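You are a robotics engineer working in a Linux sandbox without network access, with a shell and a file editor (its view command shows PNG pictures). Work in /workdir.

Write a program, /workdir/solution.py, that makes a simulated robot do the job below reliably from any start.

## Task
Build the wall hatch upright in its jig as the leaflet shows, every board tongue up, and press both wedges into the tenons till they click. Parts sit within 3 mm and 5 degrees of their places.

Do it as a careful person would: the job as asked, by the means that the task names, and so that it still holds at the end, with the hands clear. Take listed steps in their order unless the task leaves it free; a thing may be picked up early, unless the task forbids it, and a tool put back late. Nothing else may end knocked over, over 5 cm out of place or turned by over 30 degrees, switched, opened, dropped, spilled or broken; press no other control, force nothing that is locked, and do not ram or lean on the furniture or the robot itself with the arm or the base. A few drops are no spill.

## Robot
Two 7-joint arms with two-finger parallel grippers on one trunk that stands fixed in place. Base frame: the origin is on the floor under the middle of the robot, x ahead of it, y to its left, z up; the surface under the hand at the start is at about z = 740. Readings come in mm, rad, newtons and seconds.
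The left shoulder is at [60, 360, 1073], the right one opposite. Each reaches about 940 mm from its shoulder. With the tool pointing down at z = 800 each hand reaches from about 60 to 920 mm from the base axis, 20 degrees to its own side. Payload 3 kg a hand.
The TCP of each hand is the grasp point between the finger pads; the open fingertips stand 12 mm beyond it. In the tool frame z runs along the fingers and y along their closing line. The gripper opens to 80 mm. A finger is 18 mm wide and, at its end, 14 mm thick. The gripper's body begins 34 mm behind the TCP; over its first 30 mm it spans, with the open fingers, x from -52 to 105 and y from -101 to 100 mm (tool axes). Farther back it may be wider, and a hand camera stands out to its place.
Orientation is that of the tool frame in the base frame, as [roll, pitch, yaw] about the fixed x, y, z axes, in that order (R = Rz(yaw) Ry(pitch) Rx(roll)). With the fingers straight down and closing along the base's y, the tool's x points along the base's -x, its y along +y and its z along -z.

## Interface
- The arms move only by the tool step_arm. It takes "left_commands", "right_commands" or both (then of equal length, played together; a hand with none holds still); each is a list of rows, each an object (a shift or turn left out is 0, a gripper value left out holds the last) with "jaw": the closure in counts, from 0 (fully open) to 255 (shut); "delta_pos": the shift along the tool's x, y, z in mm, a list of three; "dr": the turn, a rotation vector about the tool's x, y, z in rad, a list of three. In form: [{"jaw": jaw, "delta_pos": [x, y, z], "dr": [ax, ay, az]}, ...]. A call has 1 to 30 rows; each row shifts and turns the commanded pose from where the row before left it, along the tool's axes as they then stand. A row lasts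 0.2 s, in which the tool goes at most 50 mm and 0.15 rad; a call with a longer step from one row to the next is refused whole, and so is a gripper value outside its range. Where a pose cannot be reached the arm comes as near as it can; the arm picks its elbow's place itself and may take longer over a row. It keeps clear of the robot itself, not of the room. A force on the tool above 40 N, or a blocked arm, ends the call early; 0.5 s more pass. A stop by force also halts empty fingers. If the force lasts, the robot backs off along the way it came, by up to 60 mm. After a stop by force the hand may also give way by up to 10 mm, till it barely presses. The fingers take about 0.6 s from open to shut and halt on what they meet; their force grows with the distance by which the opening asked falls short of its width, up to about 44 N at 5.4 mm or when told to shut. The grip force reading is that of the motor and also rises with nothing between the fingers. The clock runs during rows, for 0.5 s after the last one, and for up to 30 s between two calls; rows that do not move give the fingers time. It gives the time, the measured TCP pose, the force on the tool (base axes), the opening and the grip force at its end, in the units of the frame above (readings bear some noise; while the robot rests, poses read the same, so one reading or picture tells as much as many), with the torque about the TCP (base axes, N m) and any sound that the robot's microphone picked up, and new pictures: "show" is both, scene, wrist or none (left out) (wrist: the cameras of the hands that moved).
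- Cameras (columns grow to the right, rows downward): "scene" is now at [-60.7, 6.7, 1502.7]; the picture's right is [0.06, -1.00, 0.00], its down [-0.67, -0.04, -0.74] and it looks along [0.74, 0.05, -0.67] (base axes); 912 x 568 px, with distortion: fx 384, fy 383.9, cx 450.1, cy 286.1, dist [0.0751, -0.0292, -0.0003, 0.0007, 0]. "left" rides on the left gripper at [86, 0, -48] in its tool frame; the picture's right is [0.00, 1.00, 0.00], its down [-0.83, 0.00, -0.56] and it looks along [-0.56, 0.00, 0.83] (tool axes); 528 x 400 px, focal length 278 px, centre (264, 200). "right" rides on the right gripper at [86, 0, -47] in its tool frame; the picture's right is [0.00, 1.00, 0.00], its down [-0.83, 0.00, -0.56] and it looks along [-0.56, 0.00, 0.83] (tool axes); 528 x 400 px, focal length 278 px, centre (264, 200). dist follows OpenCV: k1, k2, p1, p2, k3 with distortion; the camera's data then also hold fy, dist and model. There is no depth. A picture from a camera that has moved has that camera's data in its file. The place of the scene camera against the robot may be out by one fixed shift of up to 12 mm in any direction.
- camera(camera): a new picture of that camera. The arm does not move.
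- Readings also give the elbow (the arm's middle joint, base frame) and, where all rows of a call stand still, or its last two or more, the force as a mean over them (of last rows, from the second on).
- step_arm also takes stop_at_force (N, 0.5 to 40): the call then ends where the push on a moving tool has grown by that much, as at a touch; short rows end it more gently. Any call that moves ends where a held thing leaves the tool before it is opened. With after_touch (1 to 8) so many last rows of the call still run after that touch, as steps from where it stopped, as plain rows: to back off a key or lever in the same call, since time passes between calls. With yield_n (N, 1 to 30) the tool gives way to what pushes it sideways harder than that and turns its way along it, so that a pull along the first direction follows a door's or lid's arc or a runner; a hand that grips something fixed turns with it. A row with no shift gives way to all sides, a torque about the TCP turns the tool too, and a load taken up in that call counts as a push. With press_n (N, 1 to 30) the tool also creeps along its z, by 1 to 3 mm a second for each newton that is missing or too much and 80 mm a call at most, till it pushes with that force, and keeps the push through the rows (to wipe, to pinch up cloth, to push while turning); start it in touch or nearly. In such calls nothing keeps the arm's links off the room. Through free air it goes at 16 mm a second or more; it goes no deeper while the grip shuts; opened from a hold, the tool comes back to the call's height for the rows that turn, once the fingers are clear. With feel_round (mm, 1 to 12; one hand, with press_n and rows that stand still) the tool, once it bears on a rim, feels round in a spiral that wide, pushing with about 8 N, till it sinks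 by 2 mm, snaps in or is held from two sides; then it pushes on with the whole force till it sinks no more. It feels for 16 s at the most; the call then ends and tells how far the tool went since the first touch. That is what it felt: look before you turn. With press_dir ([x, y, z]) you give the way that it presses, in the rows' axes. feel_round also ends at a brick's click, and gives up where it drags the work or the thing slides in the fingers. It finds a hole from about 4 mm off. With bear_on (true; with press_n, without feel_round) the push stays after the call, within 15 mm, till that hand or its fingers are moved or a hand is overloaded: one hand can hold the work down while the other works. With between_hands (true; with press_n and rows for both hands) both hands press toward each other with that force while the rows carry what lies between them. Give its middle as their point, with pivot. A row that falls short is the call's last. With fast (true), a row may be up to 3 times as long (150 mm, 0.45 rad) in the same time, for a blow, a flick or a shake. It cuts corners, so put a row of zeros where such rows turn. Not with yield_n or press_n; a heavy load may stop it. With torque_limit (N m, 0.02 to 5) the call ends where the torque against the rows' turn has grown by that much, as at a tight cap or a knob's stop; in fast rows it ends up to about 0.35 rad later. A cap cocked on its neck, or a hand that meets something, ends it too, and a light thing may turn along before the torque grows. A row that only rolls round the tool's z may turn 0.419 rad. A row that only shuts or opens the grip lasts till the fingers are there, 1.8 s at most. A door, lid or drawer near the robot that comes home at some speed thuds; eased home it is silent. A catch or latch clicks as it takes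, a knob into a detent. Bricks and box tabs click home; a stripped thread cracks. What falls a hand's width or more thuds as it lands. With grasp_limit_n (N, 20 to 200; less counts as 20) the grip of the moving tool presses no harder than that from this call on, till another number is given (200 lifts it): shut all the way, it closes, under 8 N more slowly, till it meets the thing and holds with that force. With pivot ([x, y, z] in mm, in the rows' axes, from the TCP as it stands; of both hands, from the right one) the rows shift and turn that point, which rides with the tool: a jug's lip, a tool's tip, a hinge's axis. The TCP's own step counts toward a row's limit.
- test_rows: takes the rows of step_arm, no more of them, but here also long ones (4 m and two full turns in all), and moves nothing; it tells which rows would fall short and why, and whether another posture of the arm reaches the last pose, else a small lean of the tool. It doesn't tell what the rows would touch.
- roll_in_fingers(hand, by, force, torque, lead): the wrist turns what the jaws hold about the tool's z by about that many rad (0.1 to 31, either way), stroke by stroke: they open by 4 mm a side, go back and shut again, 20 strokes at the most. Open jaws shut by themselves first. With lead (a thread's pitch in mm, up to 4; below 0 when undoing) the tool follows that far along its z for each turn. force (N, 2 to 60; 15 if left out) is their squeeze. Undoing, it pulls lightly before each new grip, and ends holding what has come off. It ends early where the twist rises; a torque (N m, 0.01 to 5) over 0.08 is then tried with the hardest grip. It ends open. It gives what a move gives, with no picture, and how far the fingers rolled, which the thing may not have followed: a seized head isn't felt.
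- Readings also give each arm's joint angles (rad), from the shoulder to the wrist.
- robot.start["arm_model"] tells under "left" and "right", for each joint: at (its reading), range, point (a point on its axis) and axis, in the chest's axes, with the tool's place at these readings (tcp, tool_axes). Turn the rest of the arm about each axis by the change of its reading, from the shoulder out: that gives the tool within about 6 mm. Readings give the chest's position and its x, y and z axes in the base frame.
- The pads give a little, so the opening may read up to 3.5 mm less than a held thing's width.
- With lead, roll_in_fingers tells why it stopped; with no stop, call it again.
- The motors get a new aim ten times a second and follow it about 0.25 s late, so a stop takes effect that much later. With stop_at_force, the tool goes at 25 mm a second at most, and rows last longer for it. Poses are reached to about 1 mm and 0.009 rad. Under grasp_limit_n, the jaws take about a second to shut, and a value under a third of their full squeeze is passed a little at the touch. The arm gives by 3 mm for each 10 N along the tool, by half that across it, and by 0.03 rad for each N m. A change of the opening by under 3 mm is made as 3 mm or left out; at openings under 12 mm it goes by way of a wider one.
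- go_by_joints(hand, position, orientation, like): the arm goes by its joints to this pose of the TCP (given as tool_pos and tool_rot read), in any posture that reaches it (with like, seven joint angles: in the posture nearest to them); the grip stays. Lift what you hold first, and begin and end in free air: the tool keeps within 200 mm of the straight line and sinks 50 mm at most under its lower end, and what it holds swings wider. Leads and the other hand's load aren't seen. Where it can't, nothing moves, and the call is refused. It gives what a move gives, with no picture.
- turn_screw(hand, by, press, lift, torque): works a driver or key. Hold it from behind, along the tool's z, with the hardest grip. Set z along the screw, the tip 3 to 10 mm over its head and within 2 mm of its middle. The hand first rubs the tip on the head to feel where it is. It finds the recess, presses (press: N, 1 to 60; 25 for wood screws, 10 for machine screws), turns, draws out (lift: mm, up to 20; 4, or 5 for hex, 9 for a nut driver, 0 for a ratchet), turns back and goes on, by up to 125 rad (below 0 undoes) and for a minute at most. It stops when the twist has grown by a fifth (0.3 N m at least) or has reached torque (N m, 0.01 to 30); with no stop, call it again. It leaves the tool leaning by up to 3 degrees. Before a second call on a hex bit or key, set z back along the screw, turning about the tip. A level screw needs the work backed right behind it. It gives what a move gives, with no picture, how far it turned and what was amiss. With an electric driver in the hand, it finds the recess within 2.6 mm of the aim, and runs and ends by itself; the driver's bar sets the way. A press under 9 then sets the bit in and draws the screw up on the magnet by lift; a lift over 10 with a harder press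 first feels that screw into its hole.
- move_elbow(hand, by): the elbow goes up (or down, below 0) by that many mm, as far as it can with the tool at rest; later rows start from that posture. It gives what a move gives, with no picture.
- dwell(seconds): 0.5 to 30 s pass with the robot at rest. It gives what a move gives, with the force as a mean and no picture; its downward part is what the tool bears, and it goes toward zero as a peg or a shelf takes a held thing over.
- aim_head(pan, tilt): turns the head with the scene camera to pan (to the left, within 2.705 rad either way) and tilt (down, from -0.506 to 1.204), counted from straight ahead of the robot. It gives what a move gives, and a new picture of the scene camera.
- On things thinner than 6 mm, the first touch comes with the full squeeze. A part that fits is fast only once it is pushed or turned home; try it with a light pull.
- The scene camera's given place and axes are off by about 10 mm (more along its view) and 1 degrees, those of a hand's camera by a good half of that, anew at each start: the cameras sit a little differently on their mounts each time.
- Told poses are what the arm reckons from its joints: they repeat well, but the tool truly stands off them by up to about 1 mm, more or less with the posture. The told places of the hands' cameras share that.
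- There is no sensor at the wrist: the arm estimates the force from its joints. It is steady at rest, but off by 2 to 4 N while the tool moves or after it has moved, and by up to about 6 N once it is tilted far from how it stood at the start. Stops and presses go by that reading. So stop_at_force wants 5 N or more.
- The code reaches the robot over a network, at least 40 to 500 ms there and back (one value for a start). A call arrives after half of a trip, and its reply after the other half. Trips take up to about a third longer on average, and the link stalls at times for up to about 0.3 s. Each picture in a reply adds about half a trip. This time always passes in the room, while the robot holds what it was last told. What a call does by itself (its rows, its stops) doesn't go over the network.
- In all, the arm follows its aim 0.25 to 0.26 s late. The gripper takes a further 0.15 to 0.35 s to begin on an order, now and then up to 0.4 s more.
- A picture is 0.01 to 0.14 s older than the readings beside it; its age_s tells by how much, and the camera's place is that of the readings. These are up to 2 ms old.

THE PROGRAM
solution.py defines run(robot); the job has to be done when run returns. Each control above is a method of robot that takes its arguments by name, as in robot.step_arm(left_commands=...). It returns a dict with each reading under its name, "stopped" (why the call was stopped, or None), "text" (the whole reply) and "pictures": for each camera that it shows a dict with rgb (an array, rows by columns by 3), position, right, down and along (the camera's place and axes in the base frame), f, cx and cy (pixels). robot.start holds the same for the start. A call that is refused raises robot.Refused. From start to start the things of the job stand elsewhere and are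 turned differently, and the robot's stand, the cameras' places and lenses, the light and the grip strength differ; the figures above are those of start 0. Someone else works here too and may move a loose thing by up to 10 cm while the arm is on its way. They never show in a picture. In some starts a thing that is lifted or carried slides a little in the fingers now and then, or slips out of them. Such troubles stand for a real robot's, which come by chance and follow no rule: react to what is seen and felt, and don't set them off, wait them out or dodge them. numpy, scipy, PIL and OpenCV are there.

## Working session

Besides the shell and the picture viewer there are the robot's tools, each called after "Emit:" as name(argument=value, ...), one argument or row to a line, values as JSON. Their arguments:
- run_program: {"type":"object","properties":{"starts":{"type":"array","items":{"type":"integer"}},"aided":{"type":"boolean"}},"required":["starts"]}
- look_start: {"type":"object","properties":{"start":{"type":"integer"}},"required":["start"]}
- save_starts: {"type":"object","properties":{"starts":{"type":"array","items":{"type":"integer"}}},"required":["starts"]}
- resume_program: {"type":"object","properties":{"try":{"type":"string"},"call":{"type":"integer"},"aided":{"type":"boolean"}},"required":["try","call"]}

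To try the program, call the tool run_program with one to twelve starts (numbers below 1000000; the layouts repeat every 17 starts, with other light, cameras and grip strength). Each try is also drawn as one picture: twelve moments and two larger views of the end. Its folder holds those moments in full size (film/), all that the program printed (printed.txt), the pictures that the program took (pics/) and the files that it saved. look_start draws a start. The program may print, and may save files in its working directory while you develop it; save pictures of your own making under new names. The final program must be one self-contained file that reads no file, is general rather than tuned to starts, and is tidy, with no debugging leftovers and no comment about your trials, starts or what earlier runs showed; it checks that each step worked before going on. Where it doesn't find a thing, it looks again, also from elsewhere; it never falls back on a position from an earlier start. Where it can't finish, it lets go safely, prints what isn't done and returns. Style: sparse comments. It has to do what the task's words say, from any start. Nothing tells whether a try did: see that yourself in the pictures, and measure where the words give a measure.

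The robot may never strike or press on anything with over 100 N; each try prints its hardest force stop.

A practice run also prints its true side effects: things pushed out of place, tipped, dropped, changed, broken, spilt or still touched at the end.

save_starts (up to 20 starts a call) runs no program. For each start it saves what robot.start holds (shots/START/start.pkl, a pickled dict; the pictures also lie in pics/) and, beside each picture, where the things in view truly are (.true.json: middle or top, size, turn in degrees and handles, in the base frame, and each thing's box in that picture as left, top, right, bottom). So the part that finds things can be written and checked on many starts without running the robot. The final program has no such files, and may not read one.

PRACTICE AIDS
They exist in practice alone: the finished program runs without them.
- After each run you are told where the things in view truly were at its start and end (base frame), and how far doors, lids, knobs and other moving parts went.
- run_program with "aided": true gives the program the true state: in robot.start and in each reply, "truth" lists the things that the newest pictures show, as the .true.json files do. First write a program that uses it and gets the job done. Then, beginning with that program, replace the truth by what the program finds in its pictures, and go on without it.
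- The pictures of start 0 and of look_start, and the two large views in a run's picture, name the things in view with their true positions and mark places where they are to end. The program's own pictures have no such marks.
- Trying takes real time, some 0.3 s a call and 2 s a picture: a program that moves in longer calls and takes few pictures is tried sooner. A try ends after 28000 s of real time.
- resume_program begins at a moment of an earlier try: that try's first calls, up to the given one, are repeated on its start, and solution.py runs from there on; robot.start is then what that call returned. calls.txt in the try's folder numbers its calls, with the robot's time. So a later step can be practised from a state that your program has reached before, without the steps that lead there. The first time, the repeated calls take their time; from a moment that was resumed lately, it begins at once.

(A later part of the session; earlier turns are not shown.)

```bash
cd /workdir && cat src/h_job.py stub.py
```

```text
# ---------------------------------------------------------------- the job

class Job(Eyes):
    def __init__(self, robot):
        super().__init__(robot)
        self.placed = {}

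    def steps(self):
        """The leaflet's steps; the seats within one may be filled in any order."""
        placed = self.placed

        def on_rail(y, z, flip=0):
            return lambda: level(placed['bottom rail'].pose, self.jig.pose) @ shift(0, y, z) @ turn(Z, flip)

        def stile_tops():
            return [carry(placed[f'{side} stile'].pose, [0, TENON_Y, STILE_BODY]) for side in ('left', 'right')]

        def between_stiles(z):
            def place():
                left, right = stile_tops()
                up = self.jig.pose[:3, 2]
                return aimed((left + right) / 2, up, left - right) @ shift(0, 0, z)
            return place

        def on_tenon(side):
            return lambda: level(placed[f'{side} stile'].pose @ shift(0, TENON_Y, STILE_BODY + HEAD - 20), self.jig.pose)

        stiles = ['left stile', 'right stile']
        yield [Seat('bottom rail', TONGUED_RAIL, lambda: self.jig.pose, 24, [])]
        yield [Seat(name, STILE, on_rail(s * (MORTISE_Y + TENON_Y), RAIL_HEIGHT, 90 + 90 * s), FOOT, ['bottom rail'])
               for name, s in zip(stiles, (1, -1))]
        for n, kind in enumerate([PALE_BOARD] * 4 + [SLOTTED_BOARD, PALE_BOARD]):
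            depth = STILE_BODY - n * BOARD_HEIGHT
            yield [Seat(f'board {n + 1}', kind, between_stiles(-depth), depth, stiles, (-40, 0, 1), (0, 20, 40) if n < 3 else (0,))]
        yield [Seat('top rail', GROOVED_RAIL, between_stiles(0), HEAD, stiles)]
        yield [Seat(f'{side} wedge', WEDGE, on_tenon(side), 20, ['top rail', f'{side} stile']) for side in ('left', 'right')]

    def loose(self, kind):
        return [t for t in self.things if t.kind is kind and t not in self.placed.values()]

    def pick(self, seats):
        part, arm, i, tilt, q = self.plan_pick(self.loose(seats[0].kind), seats)
        grip, width = part.kind.grips[i], part.kind.widths[i]; print('PICK', part.kind.name, arm.name, tilt, grip[:3, 3], grip[:3, 2])
        above = shift(0, 0, HOVER)
        self.travel(arm, q, above @ tilted(part.pose @ grip, tilt))
        self.check_pick(arm, part)
        tool = tilted(part.pose @ grip, tilt)
        arm.jaws(width + tilt / 2 + SLACK)
        arm.slide(above @ tool, stride=15)
        arm.slide(tool, stop_at_force=15)
        if norm((arm.pose - tool)[:3, 3]) < 3:
            arm.jaws(0)
            if -3.5 < arm.width - width < 2 + tilt / 2:
                arm.load, arm.grip = part, grip
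                arm.slide(above @ tool, stride=12)
                return arm
            arm.jaws(width + SLACK)
        arm.slide(above @ tool)
        raise Lost(part)

    def hand_over(self, giver, seats):
        part, taker = giver.load, giver.other
        pose, i, q_giver, q_taker = self.plan_handover(giver, seats)
        grip, width, back = part.kind.grips[i], part.kind.widths[i], shift(0, 0, -HOVER)
        self.travel(giver, q_giver, pose @ giver.grip)
        self.travel(taker, q_taker, pose @ grip @ back)
        self.measure(giver, [])
        taker.jaws(width + SLACK + 6)
        tool = part.pose @ grip
        taker.slide(tool @ back, stride=15)
        if taker.slide(tool, stop_at_force=15):
            taker.jaws(0)
            if abs(taker.width - width) < 3:
                taker.hold(part)
                giver.load = None
                giver.jaws(giver.width + SLACK + 6)
                giver.slide(giver.aim @ back)
                return taker
            taker.jaws(width + SLACK + 6)
        taker.slide(tool @ back)
        return giver

    def insert(self, arm, seat, q, flip, fall):
        part, supports = arm.load, [self.placed[name] for name in seat.supports] or [self.jig]
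        self.travel(arm, q, seat.path(flip, fall)[0] @ arm.grip)
        points = self.junction(part, supports)
        self.post(arm.other, points, np.concatenate([arm.body, shift(*-seat.staging) @ arm.body, shift(0, 0, -seat.depth) @ arm.body]))
        for attempt in range(4):
            self.measure(arm, supports)
            goal = seat.place() @ flip @ arm.grip
            above = shift(0, 0, seat.depth + 4) @ goal
            if attempt == 0:
                arm.slide(shift(*seat.staging) @ above, stride=10)
            arm.slide(above, stop_at_force=12)
            arm.slide(shift(0, 0, fall or -3) @ goal, stop_at_force=18)
            short = arm.pose[2, 3] - goal[2, 3]
            print('  insert', seat.name, 'fall', fall, 'short', round(short, 1), arm.reply[arm.name + '_wrist_force'])
            if short < fall + 5:
                break
            arm.slide(above)
        else:
            raise Trouble(f'the {seat.name} does not go in')
        if part.kind is WEDGE:
            self.wedge_test(arm, seat, goal)
        arm.load = None
        part.pose = seat.place() @ flip
        arm.jaws(arm.width + SLACK + 3)
        arm.slide(way_out(arm.aim, above[2, 3] - arm.aim[2, 3]))
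        self.placed[seat.name] = part
        self.check_seat(seat, part, arm)

    def fill(self, seats):
        arm = self.pick(seats)
        for _ in range(5):
            options = [(seat, *self.rate_placings(arm, arm.load, seat, arm.grip[None], [arm.width])) for seat in seats]
            seat, costs, starts, ways = min(options, key=lambda option: option[1][0])
            if np.isfinite(costs[0]):
                return self.insert(arm, seat, starts[0], *ways[0])
            arm = self.hand_over(arm, seats)
        raise Trouble(f'no grip found for the {seats[0].name}')

    def build(self):
        self.survey()
        for step in self.steps():
            for _ in range(6):
                seats = [seat for seat in step if seat.name not in self.placed]
                if not seats:
                    break
                try:
                    self.fill(seats)
                except Lost as lost:
                    print(lost)
                    self.search(lost.thing)
        for arm in self.arms:
            self.park(arm)


def level(pose, like):
    """The pose's place and long axis, upright and heading as the other pose."""
    return aimed(pose[:3, 3], like[:3, 2], pose[:3, 1] * np.sign(pose[:3, 1] @ like[:3, 1]))


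def run(robot):
    try:
        Job(robot).build()
    except Trouble as trouble:
        print('END', trouble)

import pickle, builtins
_log = open('log.txt', 'w', buffering=1)
def print(*a):
    builtins.print(*a, file=_log)
    if str(a[0]).startswith(('lost', 'MOVED', 'END')): builtins.print(*a)
np.set_printoptions(precision=2, suppress=True, linewidth=220)
LYING = np.array([[0, 0, 1., 0], [0, -1, 0, 0], [1, 0, 0, 0], [0, 0, 0, 1]])
KIND={'tongued rail':TONGUED_RAIL,'grooved rail':GROOVED_RAIL,'grooved stile':STILE,'pale hatch board':PALE_BOARD,'slotted hatch board':SLOTTED_BOARD,'tenon wedge':WEDGE}
def from_truth(t):
    k=KIND[t['name']]; x,y,z=t['centre']
    if k is STILE: return Thing(k,shift(x,y,753)@turn(Z,t['yaw']+90)@LYING@shift(0,0,-110.5))
    return Thing(k,shift(x,y,t['foot_top_z'][0])@turn(Z,t['yaw']+90))
_call = Arm.call
def _logged(self, control, aim, **kw):
    try:
        return _call(self, control, aim, **kw)
    finally:
        r = self.reply; Arm.count += 1
        odd = {k: v for k, v in r.items() if k not in self.robot.start and 'mean' not in k and 'allow' not in k}
        print(Arm.count, r['clock'], self.name[0], 'J' if 'like' in kw else 's', self.pose[:3, 3].round(1), (self.pose - aim)[:3, 3].round(1), 'w', self.width, r[self.name + '_wrist_force'], self.q, ('dq %.2f' % abs(self.q - kw['like']).max()) if 'like' in kw else '', str(odd or '')[:170])
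Arm.call = _logged; Arm.count = 0
class Eyes(Mover):
    n = 0
    def __init__(self, robot):
        super().__init__(robot); self.robot = robot
    def shot(self, cam, tag):
        r = self.robot.camera(camera=cam); Arm.count += 1
        pickle.dump(dict(tag=tag, cam=cam, picture=r['pictures'][cam], truth=r.get('truth'), things=[(t.kind.name, t.pose) for t in self.things],
             arms={a.name: dict(q=a.q, pose=a.pose, width=a.width, load=self.things.index(a.load) if a.load else None) for a in self.arms}), open('%03d_%s_%s.pkl' % (self.n, tag, cam), 'wb'))
        self.n += 1
        return [t for t in r.get('truth', []) if t['name'] in KIND]
    def survey(self):
        self.jig = Thing(JIG, shift(785, 0, 752))
        self.fixtures = [box((self.front, 1300), 900, (self.table, self.table + 60))]
        for a in self.arms: self.park(a)
        self.shot('scene', 'survey')
        c = self.jig.middle
        for a in self.arms:
            for v in ((0, 80, 330, (0,)), (55, 42, 320, (0,)), (0, 55, 300, (180,)), (0, 75, 300, (90, 270)), (-25, 45, 300, (0,))):
                try: self.face(a, c, *v); self.shot(a.name, 'calib')
                except Trouble as t: print(v, t)
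            for y, v in ((230, (0, 80, 400, (0,))), (380, (0, 80, 400, (0,))), (320, (-35, 55, 400, (0,))), (320, (45, 55, 400, (0,)))):
                try: self.face(a, c + Y * y * a.side, *v); self.shot(a.name, 'over')
                except Trouble as t: print(v, t)
            if a.side > 0:
                self.face(a, np.array([1046, 390, 870.]), 0, 25, 290, (0, 180)); self.shot(a.name, 'leaflet')
            self.park(a)
        self.things = [self.jig] + [from_truth(t) for t in self.robot.start['truth'] if t['name'] in KIND]
        assert len(self.things) == 13, len(self.things)
        self.fixtures = [box((625, 915), (-381, -359), (740, 758)), box((625, 915), (-251, -229), (740, 758)), box((645, 675), 60, (740, 758.5))]
    def check_pick(self, arm, part):
        ts = [t for t in self.shot(arm.name, 'pick') if KIND[t['name']] is part.kind]
        if not ts or min(norm(from_truth(t).middle - part.middle) for t in ts) > 4:
            print('MOVED', part.kind.name, part.middle); raise Lost(part)
    def search(self, part):
        for a in self.arms: self.park(a)
        ts = [t for t in self.shot('scene', 'search') if KIND[t['name']] is part.kind]
        others = [t for t in self.things if t.kind is part.kind and t is not part]
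        t = max(ts, key=lambda t: min([norm(o.middle - t['centre']) for o in others] or [0]))
        print('SEARCH', part.middle, t)
        if part.middle[2] > 790 or part.kind not in (STILE, TONGUED_RAIL, GROOVED_RAIL):
            for a in self.arms:
                for y, v in ((100, (20, 65, 420, (0,))), (230, (0, 80, 400, (0,))), (380, (0, 80, 400, (0,))), (320, (-35, 55, 400, (0,))), (320, (45, 55, 400, (0,))), (0, (40, 45, 400, (0,)))):
                    try: self.face(a, self.jig.middle + Y * y * a.side, *v); self.shot(a.name, 'lost')
                    except Trouble as t: print(v, t)
                self.park(a)
            raise Trouble('DROPPED')
        part.pose = from_truth(t).pose
    def junction(self, part, supports):
        c = np.array([[x, y, z] for x in (-1, 1) for y in (-1, 1) for z in (-1, 1)], float)
        own = np.concatenate([carry(B, c) for B in part.boxes]); own = own[own[:, 2] < own[:, 2].min() + 40]
        sup = np.concatenate([carry(B, c) for s in supports for B in s.boxes])
        return np.concatenate([own, sup[norm(sup[:, None] - own, axis=2).min(1) < 65]])
    def measure(self, arm, supports):
        ts = self.shot(arm.name, 'measure') + self.shot(arm.other.name, 'measure')
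        for t in {str(t['centre']): t for t in ts}.values():
            if KIND[t['name']] is arm.load.kind and norm(arm.load.middle - t['centre']) < 25: print('   held', arm.load.middle, t['centre'], t['yaw'], t['tilt'])
    def check_seat(self, seat, part, arm):
        for t in self.shot(arm.other.name, 'seat'):
            if KIND[t['name']] is part.kind and norm(part.middle - t['centre']) < 25: print('   SEATED', seat.name, t['centre'], t['yaw'], t['tilt'], t['foot_top_z'])
    def wedge_test(self, arm, seat, goal):
        arm.slide(shift(0, 0, -12) @ arm.aim, stop_at_force=25)
```

```bash
cd /workdir && cat data.py fake.py tools.py t4.py t6.py lg.sh build.sh mont.py; ls runs; ls runs/014_start7 | head -100
```

```text
from tools import *
import time, json
t=time.time(); exec(source('abcd')); 
LYING = np.array([[0, 0, 1., 0], [0, -1, 0, 0], [1, 0, 0, 0], [0, 0, 0, 1]])
KIND={'tongued rail':TONGUED_RAIL,'grooved rail':GROOVED_RAIL,'grooved stile':STILE,'pale hatch board':PALE_BOARD,'slotted hatch board':SLOTTED_BOARD,'tenon wedge':WEDGE}
BYNAME={k.name:k for k in [JIG,*KIND.values()]}
class R: pass
r=R(); r.start=pickle.load(open('shots/0/start.pkl','rb')); CH={a:Chain(r.start,a) for a in('left','right')}
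def load(f,mounts=None):
    d=pickle.load(open(f,'rb')); p=d['picture']
    B=np.concatenate([CH[n].boxes(a['q'],hand_boxes(a['width'])[:6 if n==d['cam'] else None],a['pose'])[:6 if n==d['cam'] else None] for n,a in d['arms'].items()])
    cam=aimed(p['position'],p['along'],p['down'])
    v=View(p,cam,B); v.d=d; v.name=f
    if d['cam']!='scene':
        v.tool=d['arms'][d['cam']]['pose']; v.told=inv(v.tool)@cam
        if mounts: v.pose=v.tool@mounts[d['cam']]
    return v
def draw(v,things,k=2,others=None,crop=None):
    im=cv2.resize(np.ascontiguousarray(v.rgb[...,::-1]),None,fx=k,fy=k,interpolation=cv2.INTER_CUBIC)
    for t in things:
        _,px,n,_=v.outline(t,things if others is None else others,12/k)
        for p in px: cv2.circle(im,tuple((((p+.5)*k-.5)*16).round().astype(int).tolist()),10,(0,255,255) if t.kind is JIG else (255,0,0),-1,cv2.LINE_AA,4)
    return im
def grid(ims,cols,out='v/a.png'):
    ims=list(ims)
    while len(ims)%cols: ims.append(ims[0]*0)
    cv2.imwrite(out,np.vstack([np.hstack(ims[i:i+cols]) for i in range(0,len(ims),cols)]))
def six(T): return np.r_[T[:3,3],np.degrees(rotation_vector(T[:3,:3]))]
class Dims:
    """joint estimate of plane offsets over many fitted groups"""
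    def __init__(s,kinds,mirror):
        s.keys={}; s.idx={}; s.dual={}
        for k in kinds:
            ids=np.zeros((len(k.points),2),int)
            for i,(p,f) in enumerate(zip(k.points,k.faces)):
                for j in(0,1):
                    n=f[j].copy(); d=n@p
                    for a in mirror.get(k.name,()):
                        if n[a]<-1e-6: n[a]*=-1
                    ids[i,j]=s.keys.setdefault((k.name,*(n.round(2)+0).tolist(),round(float(d),1)),len(s.keys))
            s.idx[k]=ids; s.dual[k]=inv(np.concatenate([k.faces,k.tangents[:,None]],1))[:,:,:2]
        n=len(s.keys); s.H=np.zeros((n,n)); s.g=np.zeros(n); s.c=np.zeros(n); s.hit=np.zeros(n)
    def add(s,views,things,doubts,others=()):
        Js=[];Ks=[];W=[];G=[]
        for view,thing in itertools.product(views,things):
            points,pixels,normals,slopes=view.outline(thing,{*things,*others})
            if not len(points): continue
            J=np.zeros((len(points),len(doubts),6))
            for (i,doubt),(owner,sign) in itertools.product(enumerate(doubts),((thing,1),(view,-1))):
                if owner in doubt.frames:
                    F=doubt.frames[owner]; push=sign*slopes@F[:3,:3]
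                    J[:,i]+=np.hstack([push,np.cross(carry(inv(F),points),push)])*doubt.spread
            K=np.zeros((len(points),len(s.keys)))
            odds,gaps=agreement(np.zeros(len(points)),*view.edges_near(pixels,normals,3),.9)
            w=odds/(MISS+odds.sum(1,keepdims=True))
            if thing.kind in s.idx:
                loc=carry(inv(thing.pose),points); n=((loc[:,None]-thing.kind.points)**2).sum(2).argmin(1)
                d=((slopes@thing.pose[:3,:3])[:,:,None]*s.dual[thing.kind][n]).sum(1)
                for j in(0,1):
                    K[np.arange(len(n)),s.idx[thing.kind][n,j]]+=d[:,j]; np.add.at(s.c,s.idx[thing.kind][n,j],1); np.add.at(s.hit,s.idx[thing.kind][n,j],w.sum(1))
            Js.append(J.reshape(len(J),-1)); Ks.append(K); W.append(w.sum(1)); G.append((w*gaps).sum(1))
        J,K,W,G=map(np.concatenate,(Js,Ks,W,G))
        A=(J.T*W)@J+np.eye(J.shape[1]); B=(J.T*W)@K
        s.H+=(K.T*W)@K-B.T@np.linalg.solve(A,B); s.g+=K.T@G
    def report(s,least=30):
        H=s.H+np.eye(len(s.g))*(s.c*.01+1); x=np.linalg.solve(H,s.g); e=np.sqrt(np.diag(inv(H)))
        for k,i in sorted(s.keys.items()):
            if s.c[i]>least: print(k,'%+.2f +-%.2f n%d hit %.2f'%(x[i],e[i],s.c[i],s.hit[i]/s.c[i]))
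# kinematic stand-in of the robot, for offline checks of the planner
from tools import *
import time, json, warnings
exec(source('abcef'))
LYING = np.array([[0, 0, 1., 0], [0, -1, 0, 0], [1, 0, 0, 0], [0, 0, 0, 1]])
KIND={'tongued rail':TONGUED_RAIL,'grooved rail':GROOVED_RAIL,'grooved stile':STILE,'pale hatch board':PALE_BOARD,'slotted hatch board':SLOTTED_BOARD,'tenon wedge':WEDGE}
def from_truth(t):
    k=KIND[t['name']]; x,y,z=t['centre']
    if k is STILE: return Thing(k,shift(x,y,753)@turn(Z,t['yaw']+90)@LYING@shift(0,0,-110.5))
    return Thing(k,shift(x,y,t['foot_top_z'][0])@turn(Z,t['yaw']+90))
class Fake:
    class Refused(Exception): pass
    def __init__(s,n):
        s.n=n; s.start=pickle.load(open(f'shots/{n}/start.pkl','rb')); s.state={k:v for k,v in s.start.items() if k not in('pictures','arm_model')}; s.state['stopped']=None
        s.ch={a:Chain(s.start,a) for a in('left','right')}; s.calls=0; s.job=None
        for a in s.ch: s.put(a,np.array(s.start[a+'_joint angles']))
    def put(s,a,q):
        T=s.ch[a].reach(q); s.state[a+'_joint angles']=q; s.state[a+'_tool_pos']=T[:3,3]
        with warnings.catch_warnings():
            warnings.simplefilter('ignore'); s.state[a+'_tool_rot']=Rotation.from_matrix(T[:3,:3]).as_euler('xyz')
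    def step_arm(s,left_commands=None,right_commands=None,**kw):
        s.calls+=1; extra={}
        for a,rows in(('left',left_commands),('right',right_commands)):
            if not rows: continue
            assert len(rows)<=30,len(rows)
            q=np.array(s.state[a+'_joint angles']); T=s.ch[a].reach(q)
            for r in rows:
                T=T@twist(np.r_[r.get('delta_pos',[0,0,0]),r.get('dr',[0,0,0])])
                q,ok=s.ch[a].solve(T[None],q[None],8); q=q[0]
                if not ok[0]: extra['out of reach']=1; print('OUT OF REACH',a,T[:3,3])
                if 'jaw' in r:
                    w=80*(1-r['jaw']/255)
                    if w<1:
                        w=0
                        for t in s.job.things[1:]:
                            G=inv(t.pose)@T; d=norm(t.kind.grips[:,:3,3]-G[:3,3],axis=1)+20*(1-abs(t.kind.grips[:,:3,1]@G[:3,1]))
                            if d.min()<4: w=t.kind.widths[d.argmin()]-.4
                    s.state[a+'_width']=w
            s.put(a,q)
        return dict(s.state,**extra)
    def go_by_joints(s,hand,position,orientation,like):
        s.calls+=1; T=frame(position,Rotation.from_euler('xyz',orientation).as_matrix())
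        q,ok=s.ch[hand].solve(T[None],np.array(like)[None],8); assert ok[0]; s.put(hand,q[0]); return dict(s.state)
class Eyes(Mover):
    def __init__(self, robot):
        super().__init__(robot); self.robot = robot; robot.job=self
    def survey(self):
        self.jig = Thing(JIG, shift(785, 0, 752))
        self.things = [self.jig] + [from_truth(t) for t in json.load(open(f'shots/{self.robot.n}/pics/000_scene.true.json'))['things'] if t['name'] in KIND]
        self.fixtures = [box((625, 915), (-381, -359), (740, 758)), box((625, 915), (-251, -229), (740, 758)), box((645, 675), 60, (740, 758.5))]
    def check_pick(self, arm, part): print(round(time.time()-t0),self.robot.calls,'pick',part.kind.name,arm.name,part.middle)
    def search(self, part): raise SystemExit('search')
    def junction(self, part, supports):
        c = CUBE
        own = np.concatenate([carry(B, c) for B in part.boxes]); own = own[own[:, 2] < own[:, 2].min() + 40]
        sup = np.concatenate([carry(B, c) for s in supports for B in s.boxes])
        return np.concatenate([own, sup[norm(sup[:, None] - own, axis=2).min(1) < 65]])
    def measure(self, arm, supports): print(round(time.time()-t0),self.robot.calls,'   measure',arm.name,arm.pose[:3,3],arm.pose[:3,2],arm.pose[:3,0],'cam',(arm.other.pose@arm.other.mount)[:3,3])
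    def check_seat(self, seat, part, arm): pass
    def wedge_test(self,*a): pass
exec(source('h'))
if __name__=='__main__':
    for n in map(int,sys.argv[1:]):
        t0=time.time(); r=Fake(n); J=Job(r); J.build(); print('done',n,r.calls,time.time()-t0)
import numpy as np, pickle, cv2, sys, glob
np.set_printoptions(precision=2, suppress=True, linewidth=200)
def source(names=None):
    return ''.join(open(f).read() for f in sorted(glob.glob('/workdir/src/[a-y]_*.py')) if names is None or f.split('/')[-1][0] in names)
def scene_proj(p,P):
    C=np.array([p['right'],p['down'],p['along']]).T
    q=(P-np.array(p['position']))@C; xy=q[:,:2]/q[:,2:]
    if 'dist' in p:
        r2=(xy**2).sum(1,keepdims=True); d=p['dist']; xy=xy*(1+d[0]*r2+d[1]*r2*r2)
    return xy*p['f']+[p['cx'],p['cy']], q[:,2]>20
CUBE=np.array([[x,y,z] for x in(-1,1) for y in(-1,1) for z in(-1,1)],float)
def draw_boxes(im,p,boxes,k=2,col=(255,0,0)):
    for B in boxes:
        uv,ok=scene_proj(p,CUBE@B[:3,:3].T+B[:3,3])
        for i in range(8):
            for j in range(i):
                if bin(i^j).count('1')==1 and ok[i] and ok[j]: cv2.line(im,tuple((uv[i]*k).astype(int).tolist()),tuple((uv[j]*k).astype(int).tolist()),col,1,cv2.LINE_AA)
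from data import *
out={}; D=Dims([JIG],{'jig':(0,1)}); P=[]; V=[]
for s in range(2,14):
    out[s]={}
    for cam in('left','right'):
        vs=[load(f) for f in sorted(glob.glob(f'runs/014_start{s}/*calib_{cam}.pkl'))]
        jig=Thing(JIG,shift(785,0,752)@twist(RANDOM.normal(size=6)*[6,6,6,0,0,.02]))
        doubts=[Doubt((8,(.1,.1,2)),(jig,jig.pose)),Doubt((7,.6),*[(v,v.pose) for v in vs])]+[Doubt((.5,.1),(v,v.tool)) for v in vs]
        fit(vs,[jig],doubts); D.add(vs,[jig],doubts)
        M=[six(inv(v.tool@v.told)@v.pose) for v in vs]
        P.append(np.r_[six(jig.pose),evidence(vs,jig).mean()])
        out[s][cam]=vs[0].told@twist(np.mean(M,0)*[1,1,1,*[np.pi/180]*3])
for k in(0,1): print(np.mean(P[k::2],0),np.std(P[k::2],0))
pickle.dump(out,open('mounts.pkl','wb')); D.report()
from data import *
M0=pickle.load(open('mounts.pkl','rb'))
out={}; D=Dims([JIG,TONGUED_RAIL,GROOVED_RAIL,STILE,PALE_BOARD,SLOTTED_BOARD,WEDGE],{'jig':(0,1),'tongued rail':(0,1),'grooved rail':(0,1),'stile':(0,),'pale board':(0,1),'slotted board':(0,1),'wedge':(0,1)}); P=[]; V={'left':[],'right':[]}; E=[]
for s in range(2,14):
    out[s]={}
    fs=lambda c:sorted(glob.glob(f'runs/014_start{s}/*calib_{c}.pkl')+glob.glob(f'runs/014_start{s}/*over_{c}.pkl'))
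    groups={c:[load(f,M0[s]) for f in fs(c)] for c in V}; vs=groups['left']+groups['right']
    things=[Thing(BYNAME[n],p) for n,p in load(glob.glob(f'runs/014_start{s}/*pick*.pkl')[0]).d['things']]
    things=[Thing(BYNAME[n],p) for n,p in load(sorted(glob.glob(f'runs/014_start{s}/*pick*.pkl'))[0]).d['things']]
    jig=things[0]; T0=[t.pose for t in things]
    for rep in range(2):
        for v in vs: v.pose=v.tool@M0[s][v.d['cam']]
        for t,T in zip(things,T0): t.pose=T
        doubts=[Doubt((.1,.01),(jig,jig.pose))]+[Doubt((3,.3),*[(v,v.pose) for v in g]) for g in groups.values()]+[Doubt((.6,.1),(v,v.tool)) for v in vs]
        doubts+=[Doubt(((2,2,.1),(.05,.05,.5)),(t,frame(t.middle))) for t in things[1:]]
        fit(vs,things,doubts,tries=1)
        for c,g in groups.items():
            m=np.mean([six(inv(v.tool@M0[s][c])@v.pose) for v in g],0); M0[s][c]=M0[s][c]@twist(m*[1,1,1,*[np.pi/180]*3])
    D.add(vs,things,doubts)
    for c,g in groups.items(): V[c].append([six(frame(-v.tool[:3,3])@v.pose@inv(v.tool@M0[s][c])@frame(v.tool[:3,3])) for v in g])
    E.append([evidence(vs,t,things).mean() for t in things])
for c in V: print(np.hstack([np.mean(V[c],0),np.std(V[c],0)]))
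print(np.mean(E,0),np.min(E,0))
pickle.dump(M0,open('mounts2.pkl','wb')); D.report(150)
#!/bin/bash
# lg.sh rundir : compact log
sed -E 's/ +/ /g; s/\[ /[/g' $1/log.txt | cut -c1-${2:-190}
#!/bin/bash
cd /workdir
cat src/[a-f]_*.py stub.py src/h_job.py > solution.py
import sys,pickle,cv2,numpy as np
out=sys.argv[1]; cols=int(sys.argv[2]); k=float(sys.argv[3]); ims=[]
for f in sys.argv[4:]:
    if f.endswith('.pkl'): im=np.ascontiguousarray(pickle.load(open(f,'rb'))['picture']['rgb'][...,::-1])
    else: im=cv2.imread(f)
    im=cv2.resize(im,(int(528*k),int(400*k)),interpolation=cv2.INTER_CUBIC if k>1 else cv2.INTER_AREA)
    cv2.putText(im,f.split('/')[-1][:-4],(4,14),0,.45,(0,0,255),1,cv2.LINE_AA); ims.append(im)
while len(ims)%cols: ims.append(ims[0]*0)
cv2.imwrite(out,np.vstack([np.hstack(ims[i:i+cols]) for i in range(0,len(ims),cols)]))
002_start1
003_start0
004_start0
005_start0
006_start0
007_start0
008_start0
009_start0
010_start1
011_start1
012_start1
013_start10
013_start11
013_start12
013_start13
013_start2
013_start3
013_start4
013_start5
013_start6
013_start7
013_start8
013_start9
014_start10
014_start11
014_start12
014_start13
014_start2
014_start3
014_start4
014_start5
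014_start6
014_start7
014_start8
014_start9
015_start6
000_survey_scene.pkl
001_calib_left.pkl
002_calib_left.pkl
003_calib_left.pkl
004_calib_left.pkl
005_calib_left.pkl
006_over_left.pkl
007_over_left.pkl
008_over_left.pkl
009_over_left.pkl
010_leaflet_left.pkl
011_calib_right.pkl
012_calib_right.pkl
013_calib_right.pkl
014_calib_right.pkl
015_calib_right.pkl
016_over_right.pkl
017_over_right.pkl
018_over_right.pkl
019_over_right.pkl
020_pick_left.pkl
021_measure_left.pkl
022_measure_right.pkl
023_seat_right.pkl
024_pick_left.pkl
025_measure_left.pkl
026_measure_right.pkl
027_seat_right.pkl
028_pick_left.pkl
029_measure_left.pkl
030_measure_right.pkl
031_measure_right.pkl
032_measure_left.pkl
033_seat_left.pkl
034_pick_right.pkl
035_measure_right.pkl
036_measure_left.pkl
037_seat_left.pkl
038_pick_right.pkl
039_measure_right.pkl
040_measure_left.pkl
041_seat_left.pkl
042_pick_right.pkl
043_measure_right.pkl
044_measure_left.pkl
045_seat_left.pkl
046_pick_right.pkl
047_measure_right.pkl
048_measure_left.pkl
049_seat_left.pkl
050_pick_right.pkl
051_measure_right.pkl
052_measure_left.pkl
053_seat_left.pkl
054_pick_right.pkl
055_measure_right.pkl
056_measure_left.pkl
057_seat_left.pkl
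058_pick_left.pkl
059_measure_left.pkl
060_measure_right.pkl
061_seat_right.pkl
062_pick_right.pkl
063_measure_right.pkl
064_measure_left.pkl
065_seat_left.pkl
066_pick_left.pkl
067_measure_left.pkl
068_measure_right.pkl
069_seat_right.pkl
calls.txt
film
film.png
log.txt
pics
printed.txt
solution.py
```

View /workdir/start0/pics/000_scene.png

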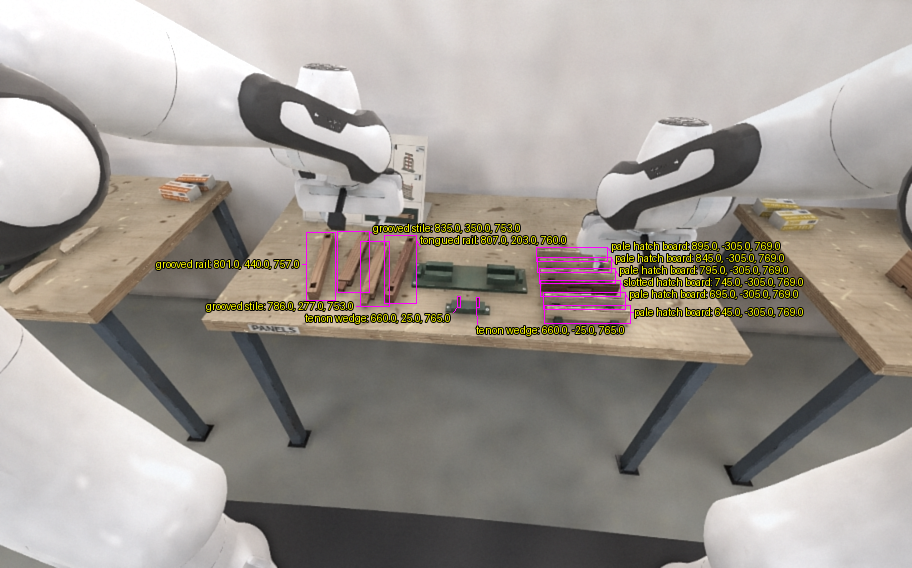

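```bash
cd /workdir && python mont.py v/a.png 3 1 runs/014_start7/00[1256789]_*.pkl runs/014_start7/01[6789]_*.pkl runs/014_start7/000*.pkl
```

```text
(no output)
```

View /workdir/v/a.png

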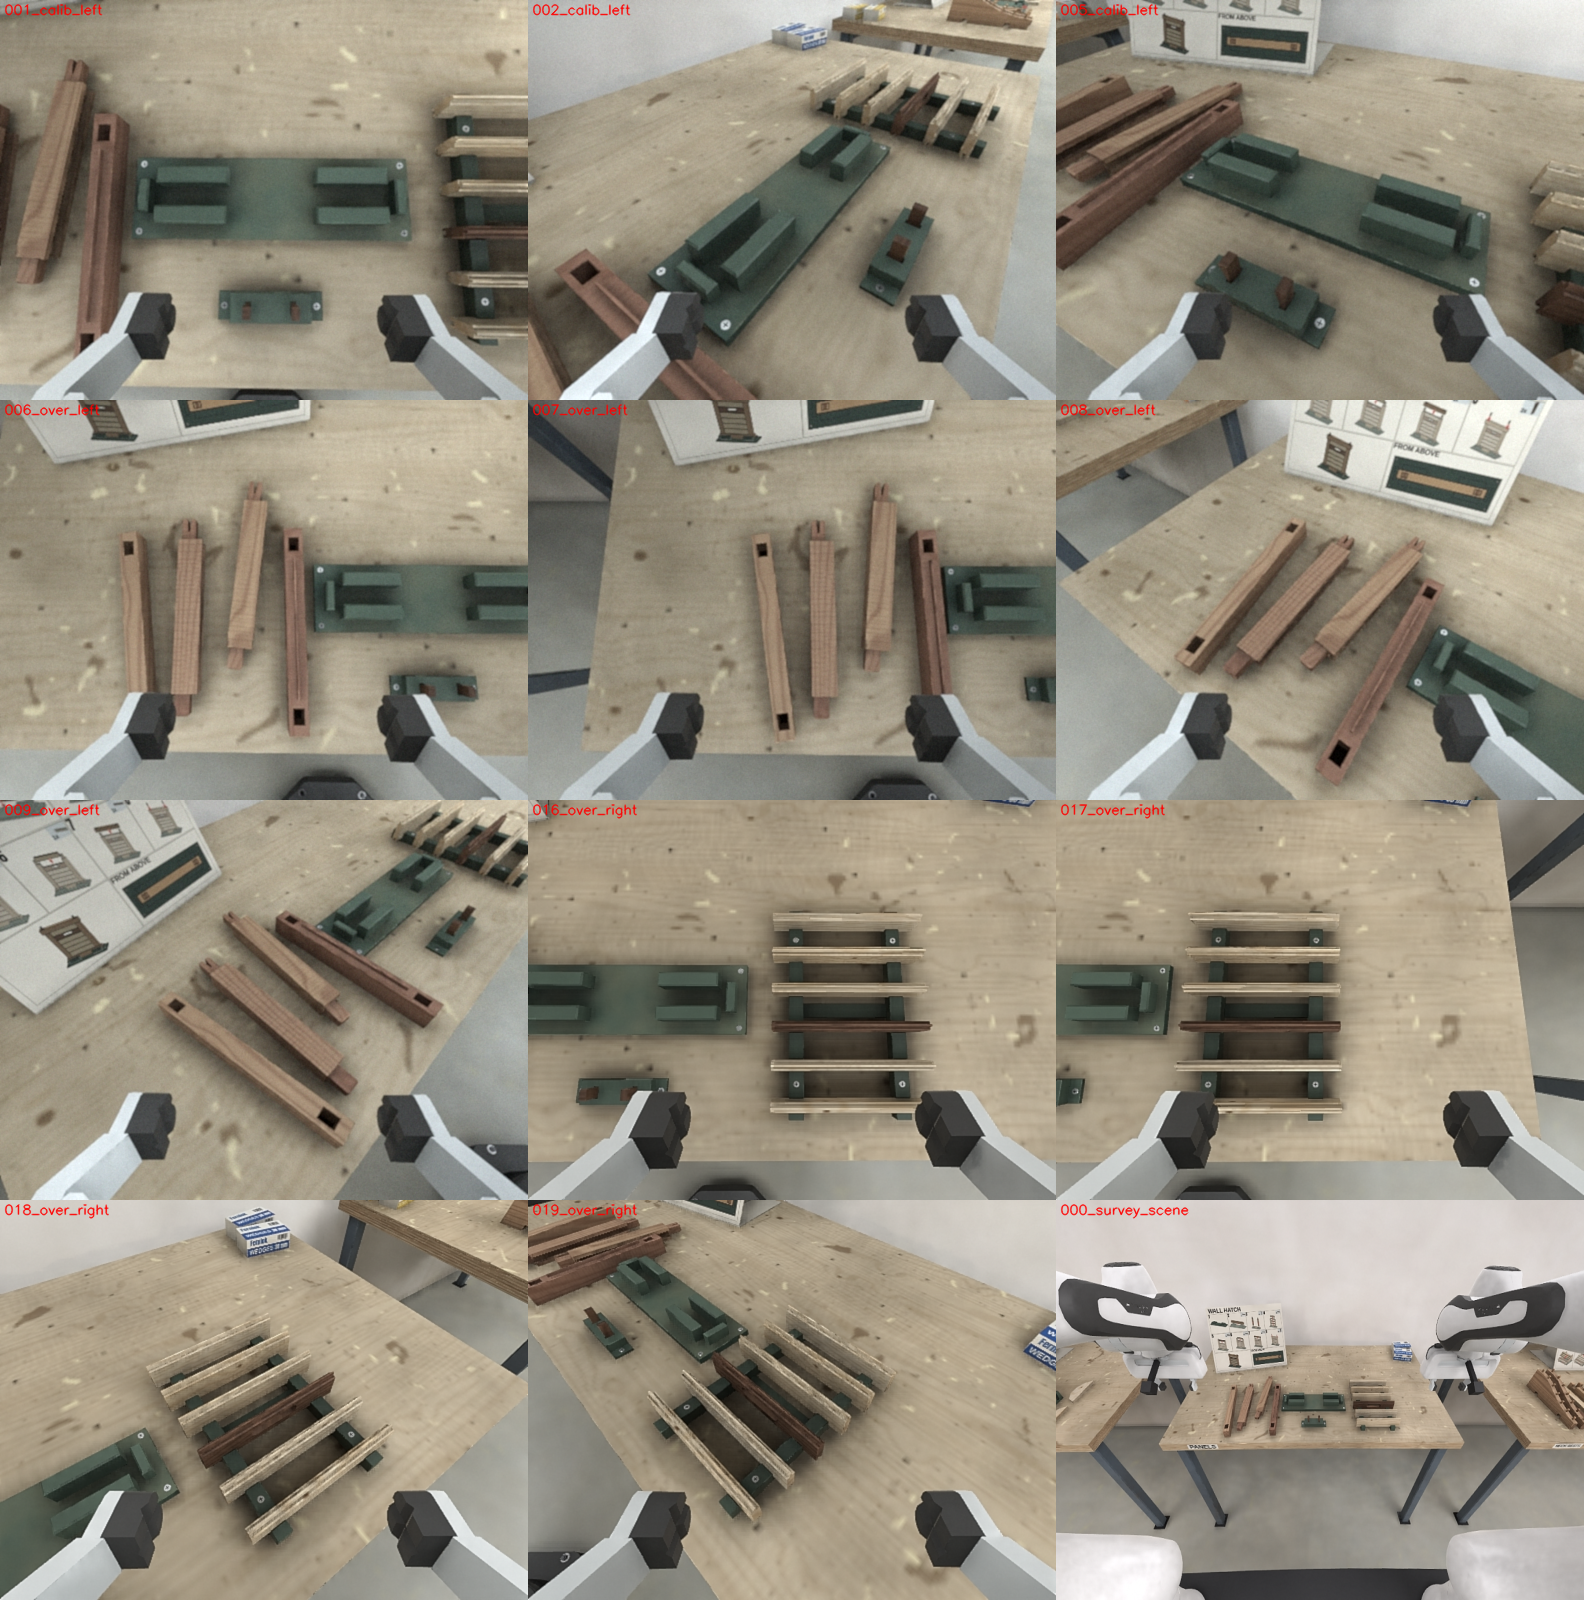

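```bash
cd /workdir && python mont.py v/a.png 3 1 runs/014_start7/02[0-9]_*.pkl runs/014_start7/03[01]_*.pkl; python mont.py v/b.png 3 1 runs/014_start7/03[4567]_*.pkl runs/014_start7/05[012]_*.pkl runs/014_start7/059_*.pkl runs/014_start7/06[0234]_*.pkl; grep -h "held\|SEATED" runs/014_start*/log.txt | head -70
```

```text
   held [784.66   0.71 810.86] [784.0, 0.0, 814.0] -90.0 0
   SEATED bottom rail [785.0, 0.0, 772.0] -90.0 0 [752.0, 791.0]
96 159.5 l J [793.1 153.  946.7] [10.6 41.   4.2] w 0.0 [-3.3, -0.3, -3.2] [ 0.5   0.65 -0.15  1.79 -2.42  0.91 -0.49] dq 0.24 {'stopped (left hand)': 'the held thing left the tool; the commanded pose is now the measured one'}
   held [784.88   0.31 810.79] [785.0, 0.0, 814.0] -91.0 0
   SEATED bottom rail [785.0, 0.0, 772.0] -90.0 0 [752.0, 791.0]
93 143.7 l s [737.7 342.5 810.5] [-0.3  0.6  0. ] w 6.8 [0.9, -0.7, 0.6] [-0.03  0.74  0.06  1.68 -0.06  0.72 -3.02]  {'stopped in row 6 (left hand)': 'the held thing left the tool; the commanded pose is now the measured one'}
   held [785.05   0.59 810.94] [786.0, 1.0, 814.0] -89.0 0
   held [785.05   0.59 810.94] [785.0, 1.0, 814.0] -90.0 0
   SEATED bottom rail [785.0, 0.0, 772.0] -90.0 0 [752.0, 791.0]
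   held [785.   112.6  942.79] [786.0, 112.0, 945.0] -90.0 0
   SEATED left stile [785.0, 112.0, 897.0] -90.0 0 [756.0, 1037.0]
   held [784.49   1.   811.09] [785.0, 1.0, 814.0] -90.0 0
   SEATED bottom rail [785.0, 0.0, 772.0] -90.0 0 [752.0, 791.0]
   held [784.7  111.81 942.8 ] [785.0, 111.0, 945.0] -90.0 0
   SEATED left stile [786.0, 112.0, 897.0] -90.0 0 [756.0, 1037.0]
   held [627.03  74.05 993.2 ] [628.0, 72.0, 994.0] -159.0 59
   held [ 784.82 -112.94  942.39] [784.0, -113.0, 945.0] 90.0 0
   SEATED right stile [784.0, -112.0, 897.0] 90.0 0 [756.0, 1037.0]
   held [ 744.69   -0.78 1025.9 ] [744.0, -1.0, 1029.0] 90.0 0
   held [ 744.69   -0.78 1025.9 ] [744.0, -1.0, 1028.0] 90.0 0
   SEATED board 1 [785.0, 0.0, 807.0] 90.0 0 [786.0, 827.0]
   held [ 745.24   -0.02 1025.49] [745.0, 1.0, 1028.0] 90.0 0
   SEATED board 2 [785.0, 0.0, 843.0] 90.0 0 [822.0, 863.0]
   held [ 745.52    0.48 1025.79] [745.0, 1.0, 1028.0] 90.0 0
   SEATED board 3 [786.0, 1.0, 879.0] 90.0 0 [858.0, 899.0]
   held [ 745.21   -1.3  1025.  ] [745.0, -1.0, 1028.0] -90.0 0
   SEATED board 4 [785.0, 0.0, 915.0] -90.0 0 [894.0, 935.0]
   held [ 745.18    0.07 1026.06] [745.0, 0.0, 1028.0] 90.0 0
   SEATED board 5 [785.0, 0.0, 951.0] 90.0 0 [930.0, 971.0]
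   held [ 745.13    0.   1025.91] [745.0, 0.0, 1030.0] -90.0 0
   SEATED board 6 [785.0, 0.0, 987.0] -90.0 0 [966.0, 1007.0]
   held [785.19   0.51 810.86] [785.0, 1.0, 813.0] -90.0 0
   SEATED bottom rail [785.0, 0.0, 772.0] -90.0 0 [752.0, 791.0]
   held [785.5  112.11 942.8 ] [785.0, 111.0, 943.0] -90.0 0
   SEATED left stile [785.0, 111.0, 897.0] -90.0 0 [756.0, 1037.0]
   held [ 660.8    24.26 1030.73] [661.0, 22.0, 1032.0] 168.0 51
   held [ 784.96 -112.28  942.56] [784.0, -112.0, 945.0] 90.0 1
   held [ 784.89 -112.75  928.21] [784.0, -113.0, 931.0] 90.0 1
   held [ 785.52 -112.33  928.05] [784.0, -113.0, 931.0] 90.0 0
   SEATED right stile [784.0, -112.0, 897.0] 90.0 0 [756.0, 1037.0]
   held [ 744.91   -0.52 1025.  ] [745.0, 0.0, 1028.0] 90.0 0
   SEATED board 1 [785.0, 0.0, 807.0] 90.0 0 [786.0, 827.0]
   held [ 744.91    0.12 1026.1 ] [745.0, 1.0, 1029.0] 90.0 0
   SEATED board 2 [785.0, 1.0, 843.0] 90.0 0 [822.0, 863.0]
73 121.7 l s [707.6 213.4 805.8] [ -0.5  -0.3 -12.2] w 0.0 [0.0, 1.6, -0.9] [ 0.28  0.67 -0.06  1.89  0.02  0.41  0.15]  {'stopped in row 4 (left hand)': 'the held thing left the tool; the commanded pose is now the measured one'}
   held [784.84   0.49 810.74] [785.0, 0.0, 814.0] -90.0 0
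   SEATED bottom rail [785.0, 0.0, 772.0] -90.0 0 [752.0, 791.0]
   held [784.8  111.91 942.4 ] [785.0, 112.0, 944.0] -90.0 0
   SEATED left stile [786.0, 112.0, 897.0] -90.0 0 [756.0, 1037.0]
   held [ 635.25   67.49 1023.54] [636.0, 65.0, 1024.0] -161.0 69
   held [ 785.3  -112.21  942.68] [785.0, -111.0, 946.0] 90.0 0
   SEATED right stile [785.0, -112.0, 897.0] 90.0 0 [756.0, 1037.0]
   held [ 745.01   -0.23 1025.8 ] [745.0, 2.0, 1028.0] 90.0 0
   SEATED board 1 [786.0, 0.0, 807.0] 90.0 0 [786.0, 827.0]
   held [ 744.97   -0.09 1026.51] [745.0, 2.0, 1029.0] 90.0 0
   SEATED board 2 [785.0, 1.0, 843.0] 90.0 0 [822.0, 863.0]
   held [785.25   0.09 810.54] [785.0, 0.0, 814.0] -90.0 0
   SEATED bottom rail [785.0, 0.0, 772.0] -90.0 0 [752.0, 791.0]
   held [785.  112.  942.3] [785.0, 113.0, 944.0] -90.0 0
   held [785.  112.  942.3] [785.0, 112.0, 944.0] -90.0 0
   SEATED left stile [786.0, 112.0, 897.0] -90.0 0 [756.0, 1037.0]
   held [639.87 -68.91 940.68] [640.0, -70.0, 942.0] -169.0 35
   held [ 784.84 -112.    942.3 ] [785.0, -112.0, 944.0] 90.0 0
   SEATED right stile [785.0, -112.0, 897.0] 90.0 0 [756.0, 1037.0]
   held [785.1    0.29 811.04] [785.0, 1.0, 814.0] -89.0 0
   SEATED bottom rail [785.0, 0.0, 772.0] -90.0 0 [752.0, 791.0]
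   held [784.9 112.1 942.6] [786.0, 112.0, 944.0] -90.0 0
   SEATED left stile [785.0, 112.0, 897.0] -90.0 0 [756.0, 1037.0]
   held [ 660.65   23.7  1030.25] [659.0, 21.0, 1031.0] 155.0 38
   held [ 785.08 -111.7   942.12] [784.0, -111.0, 944.0] 90.0 1
```

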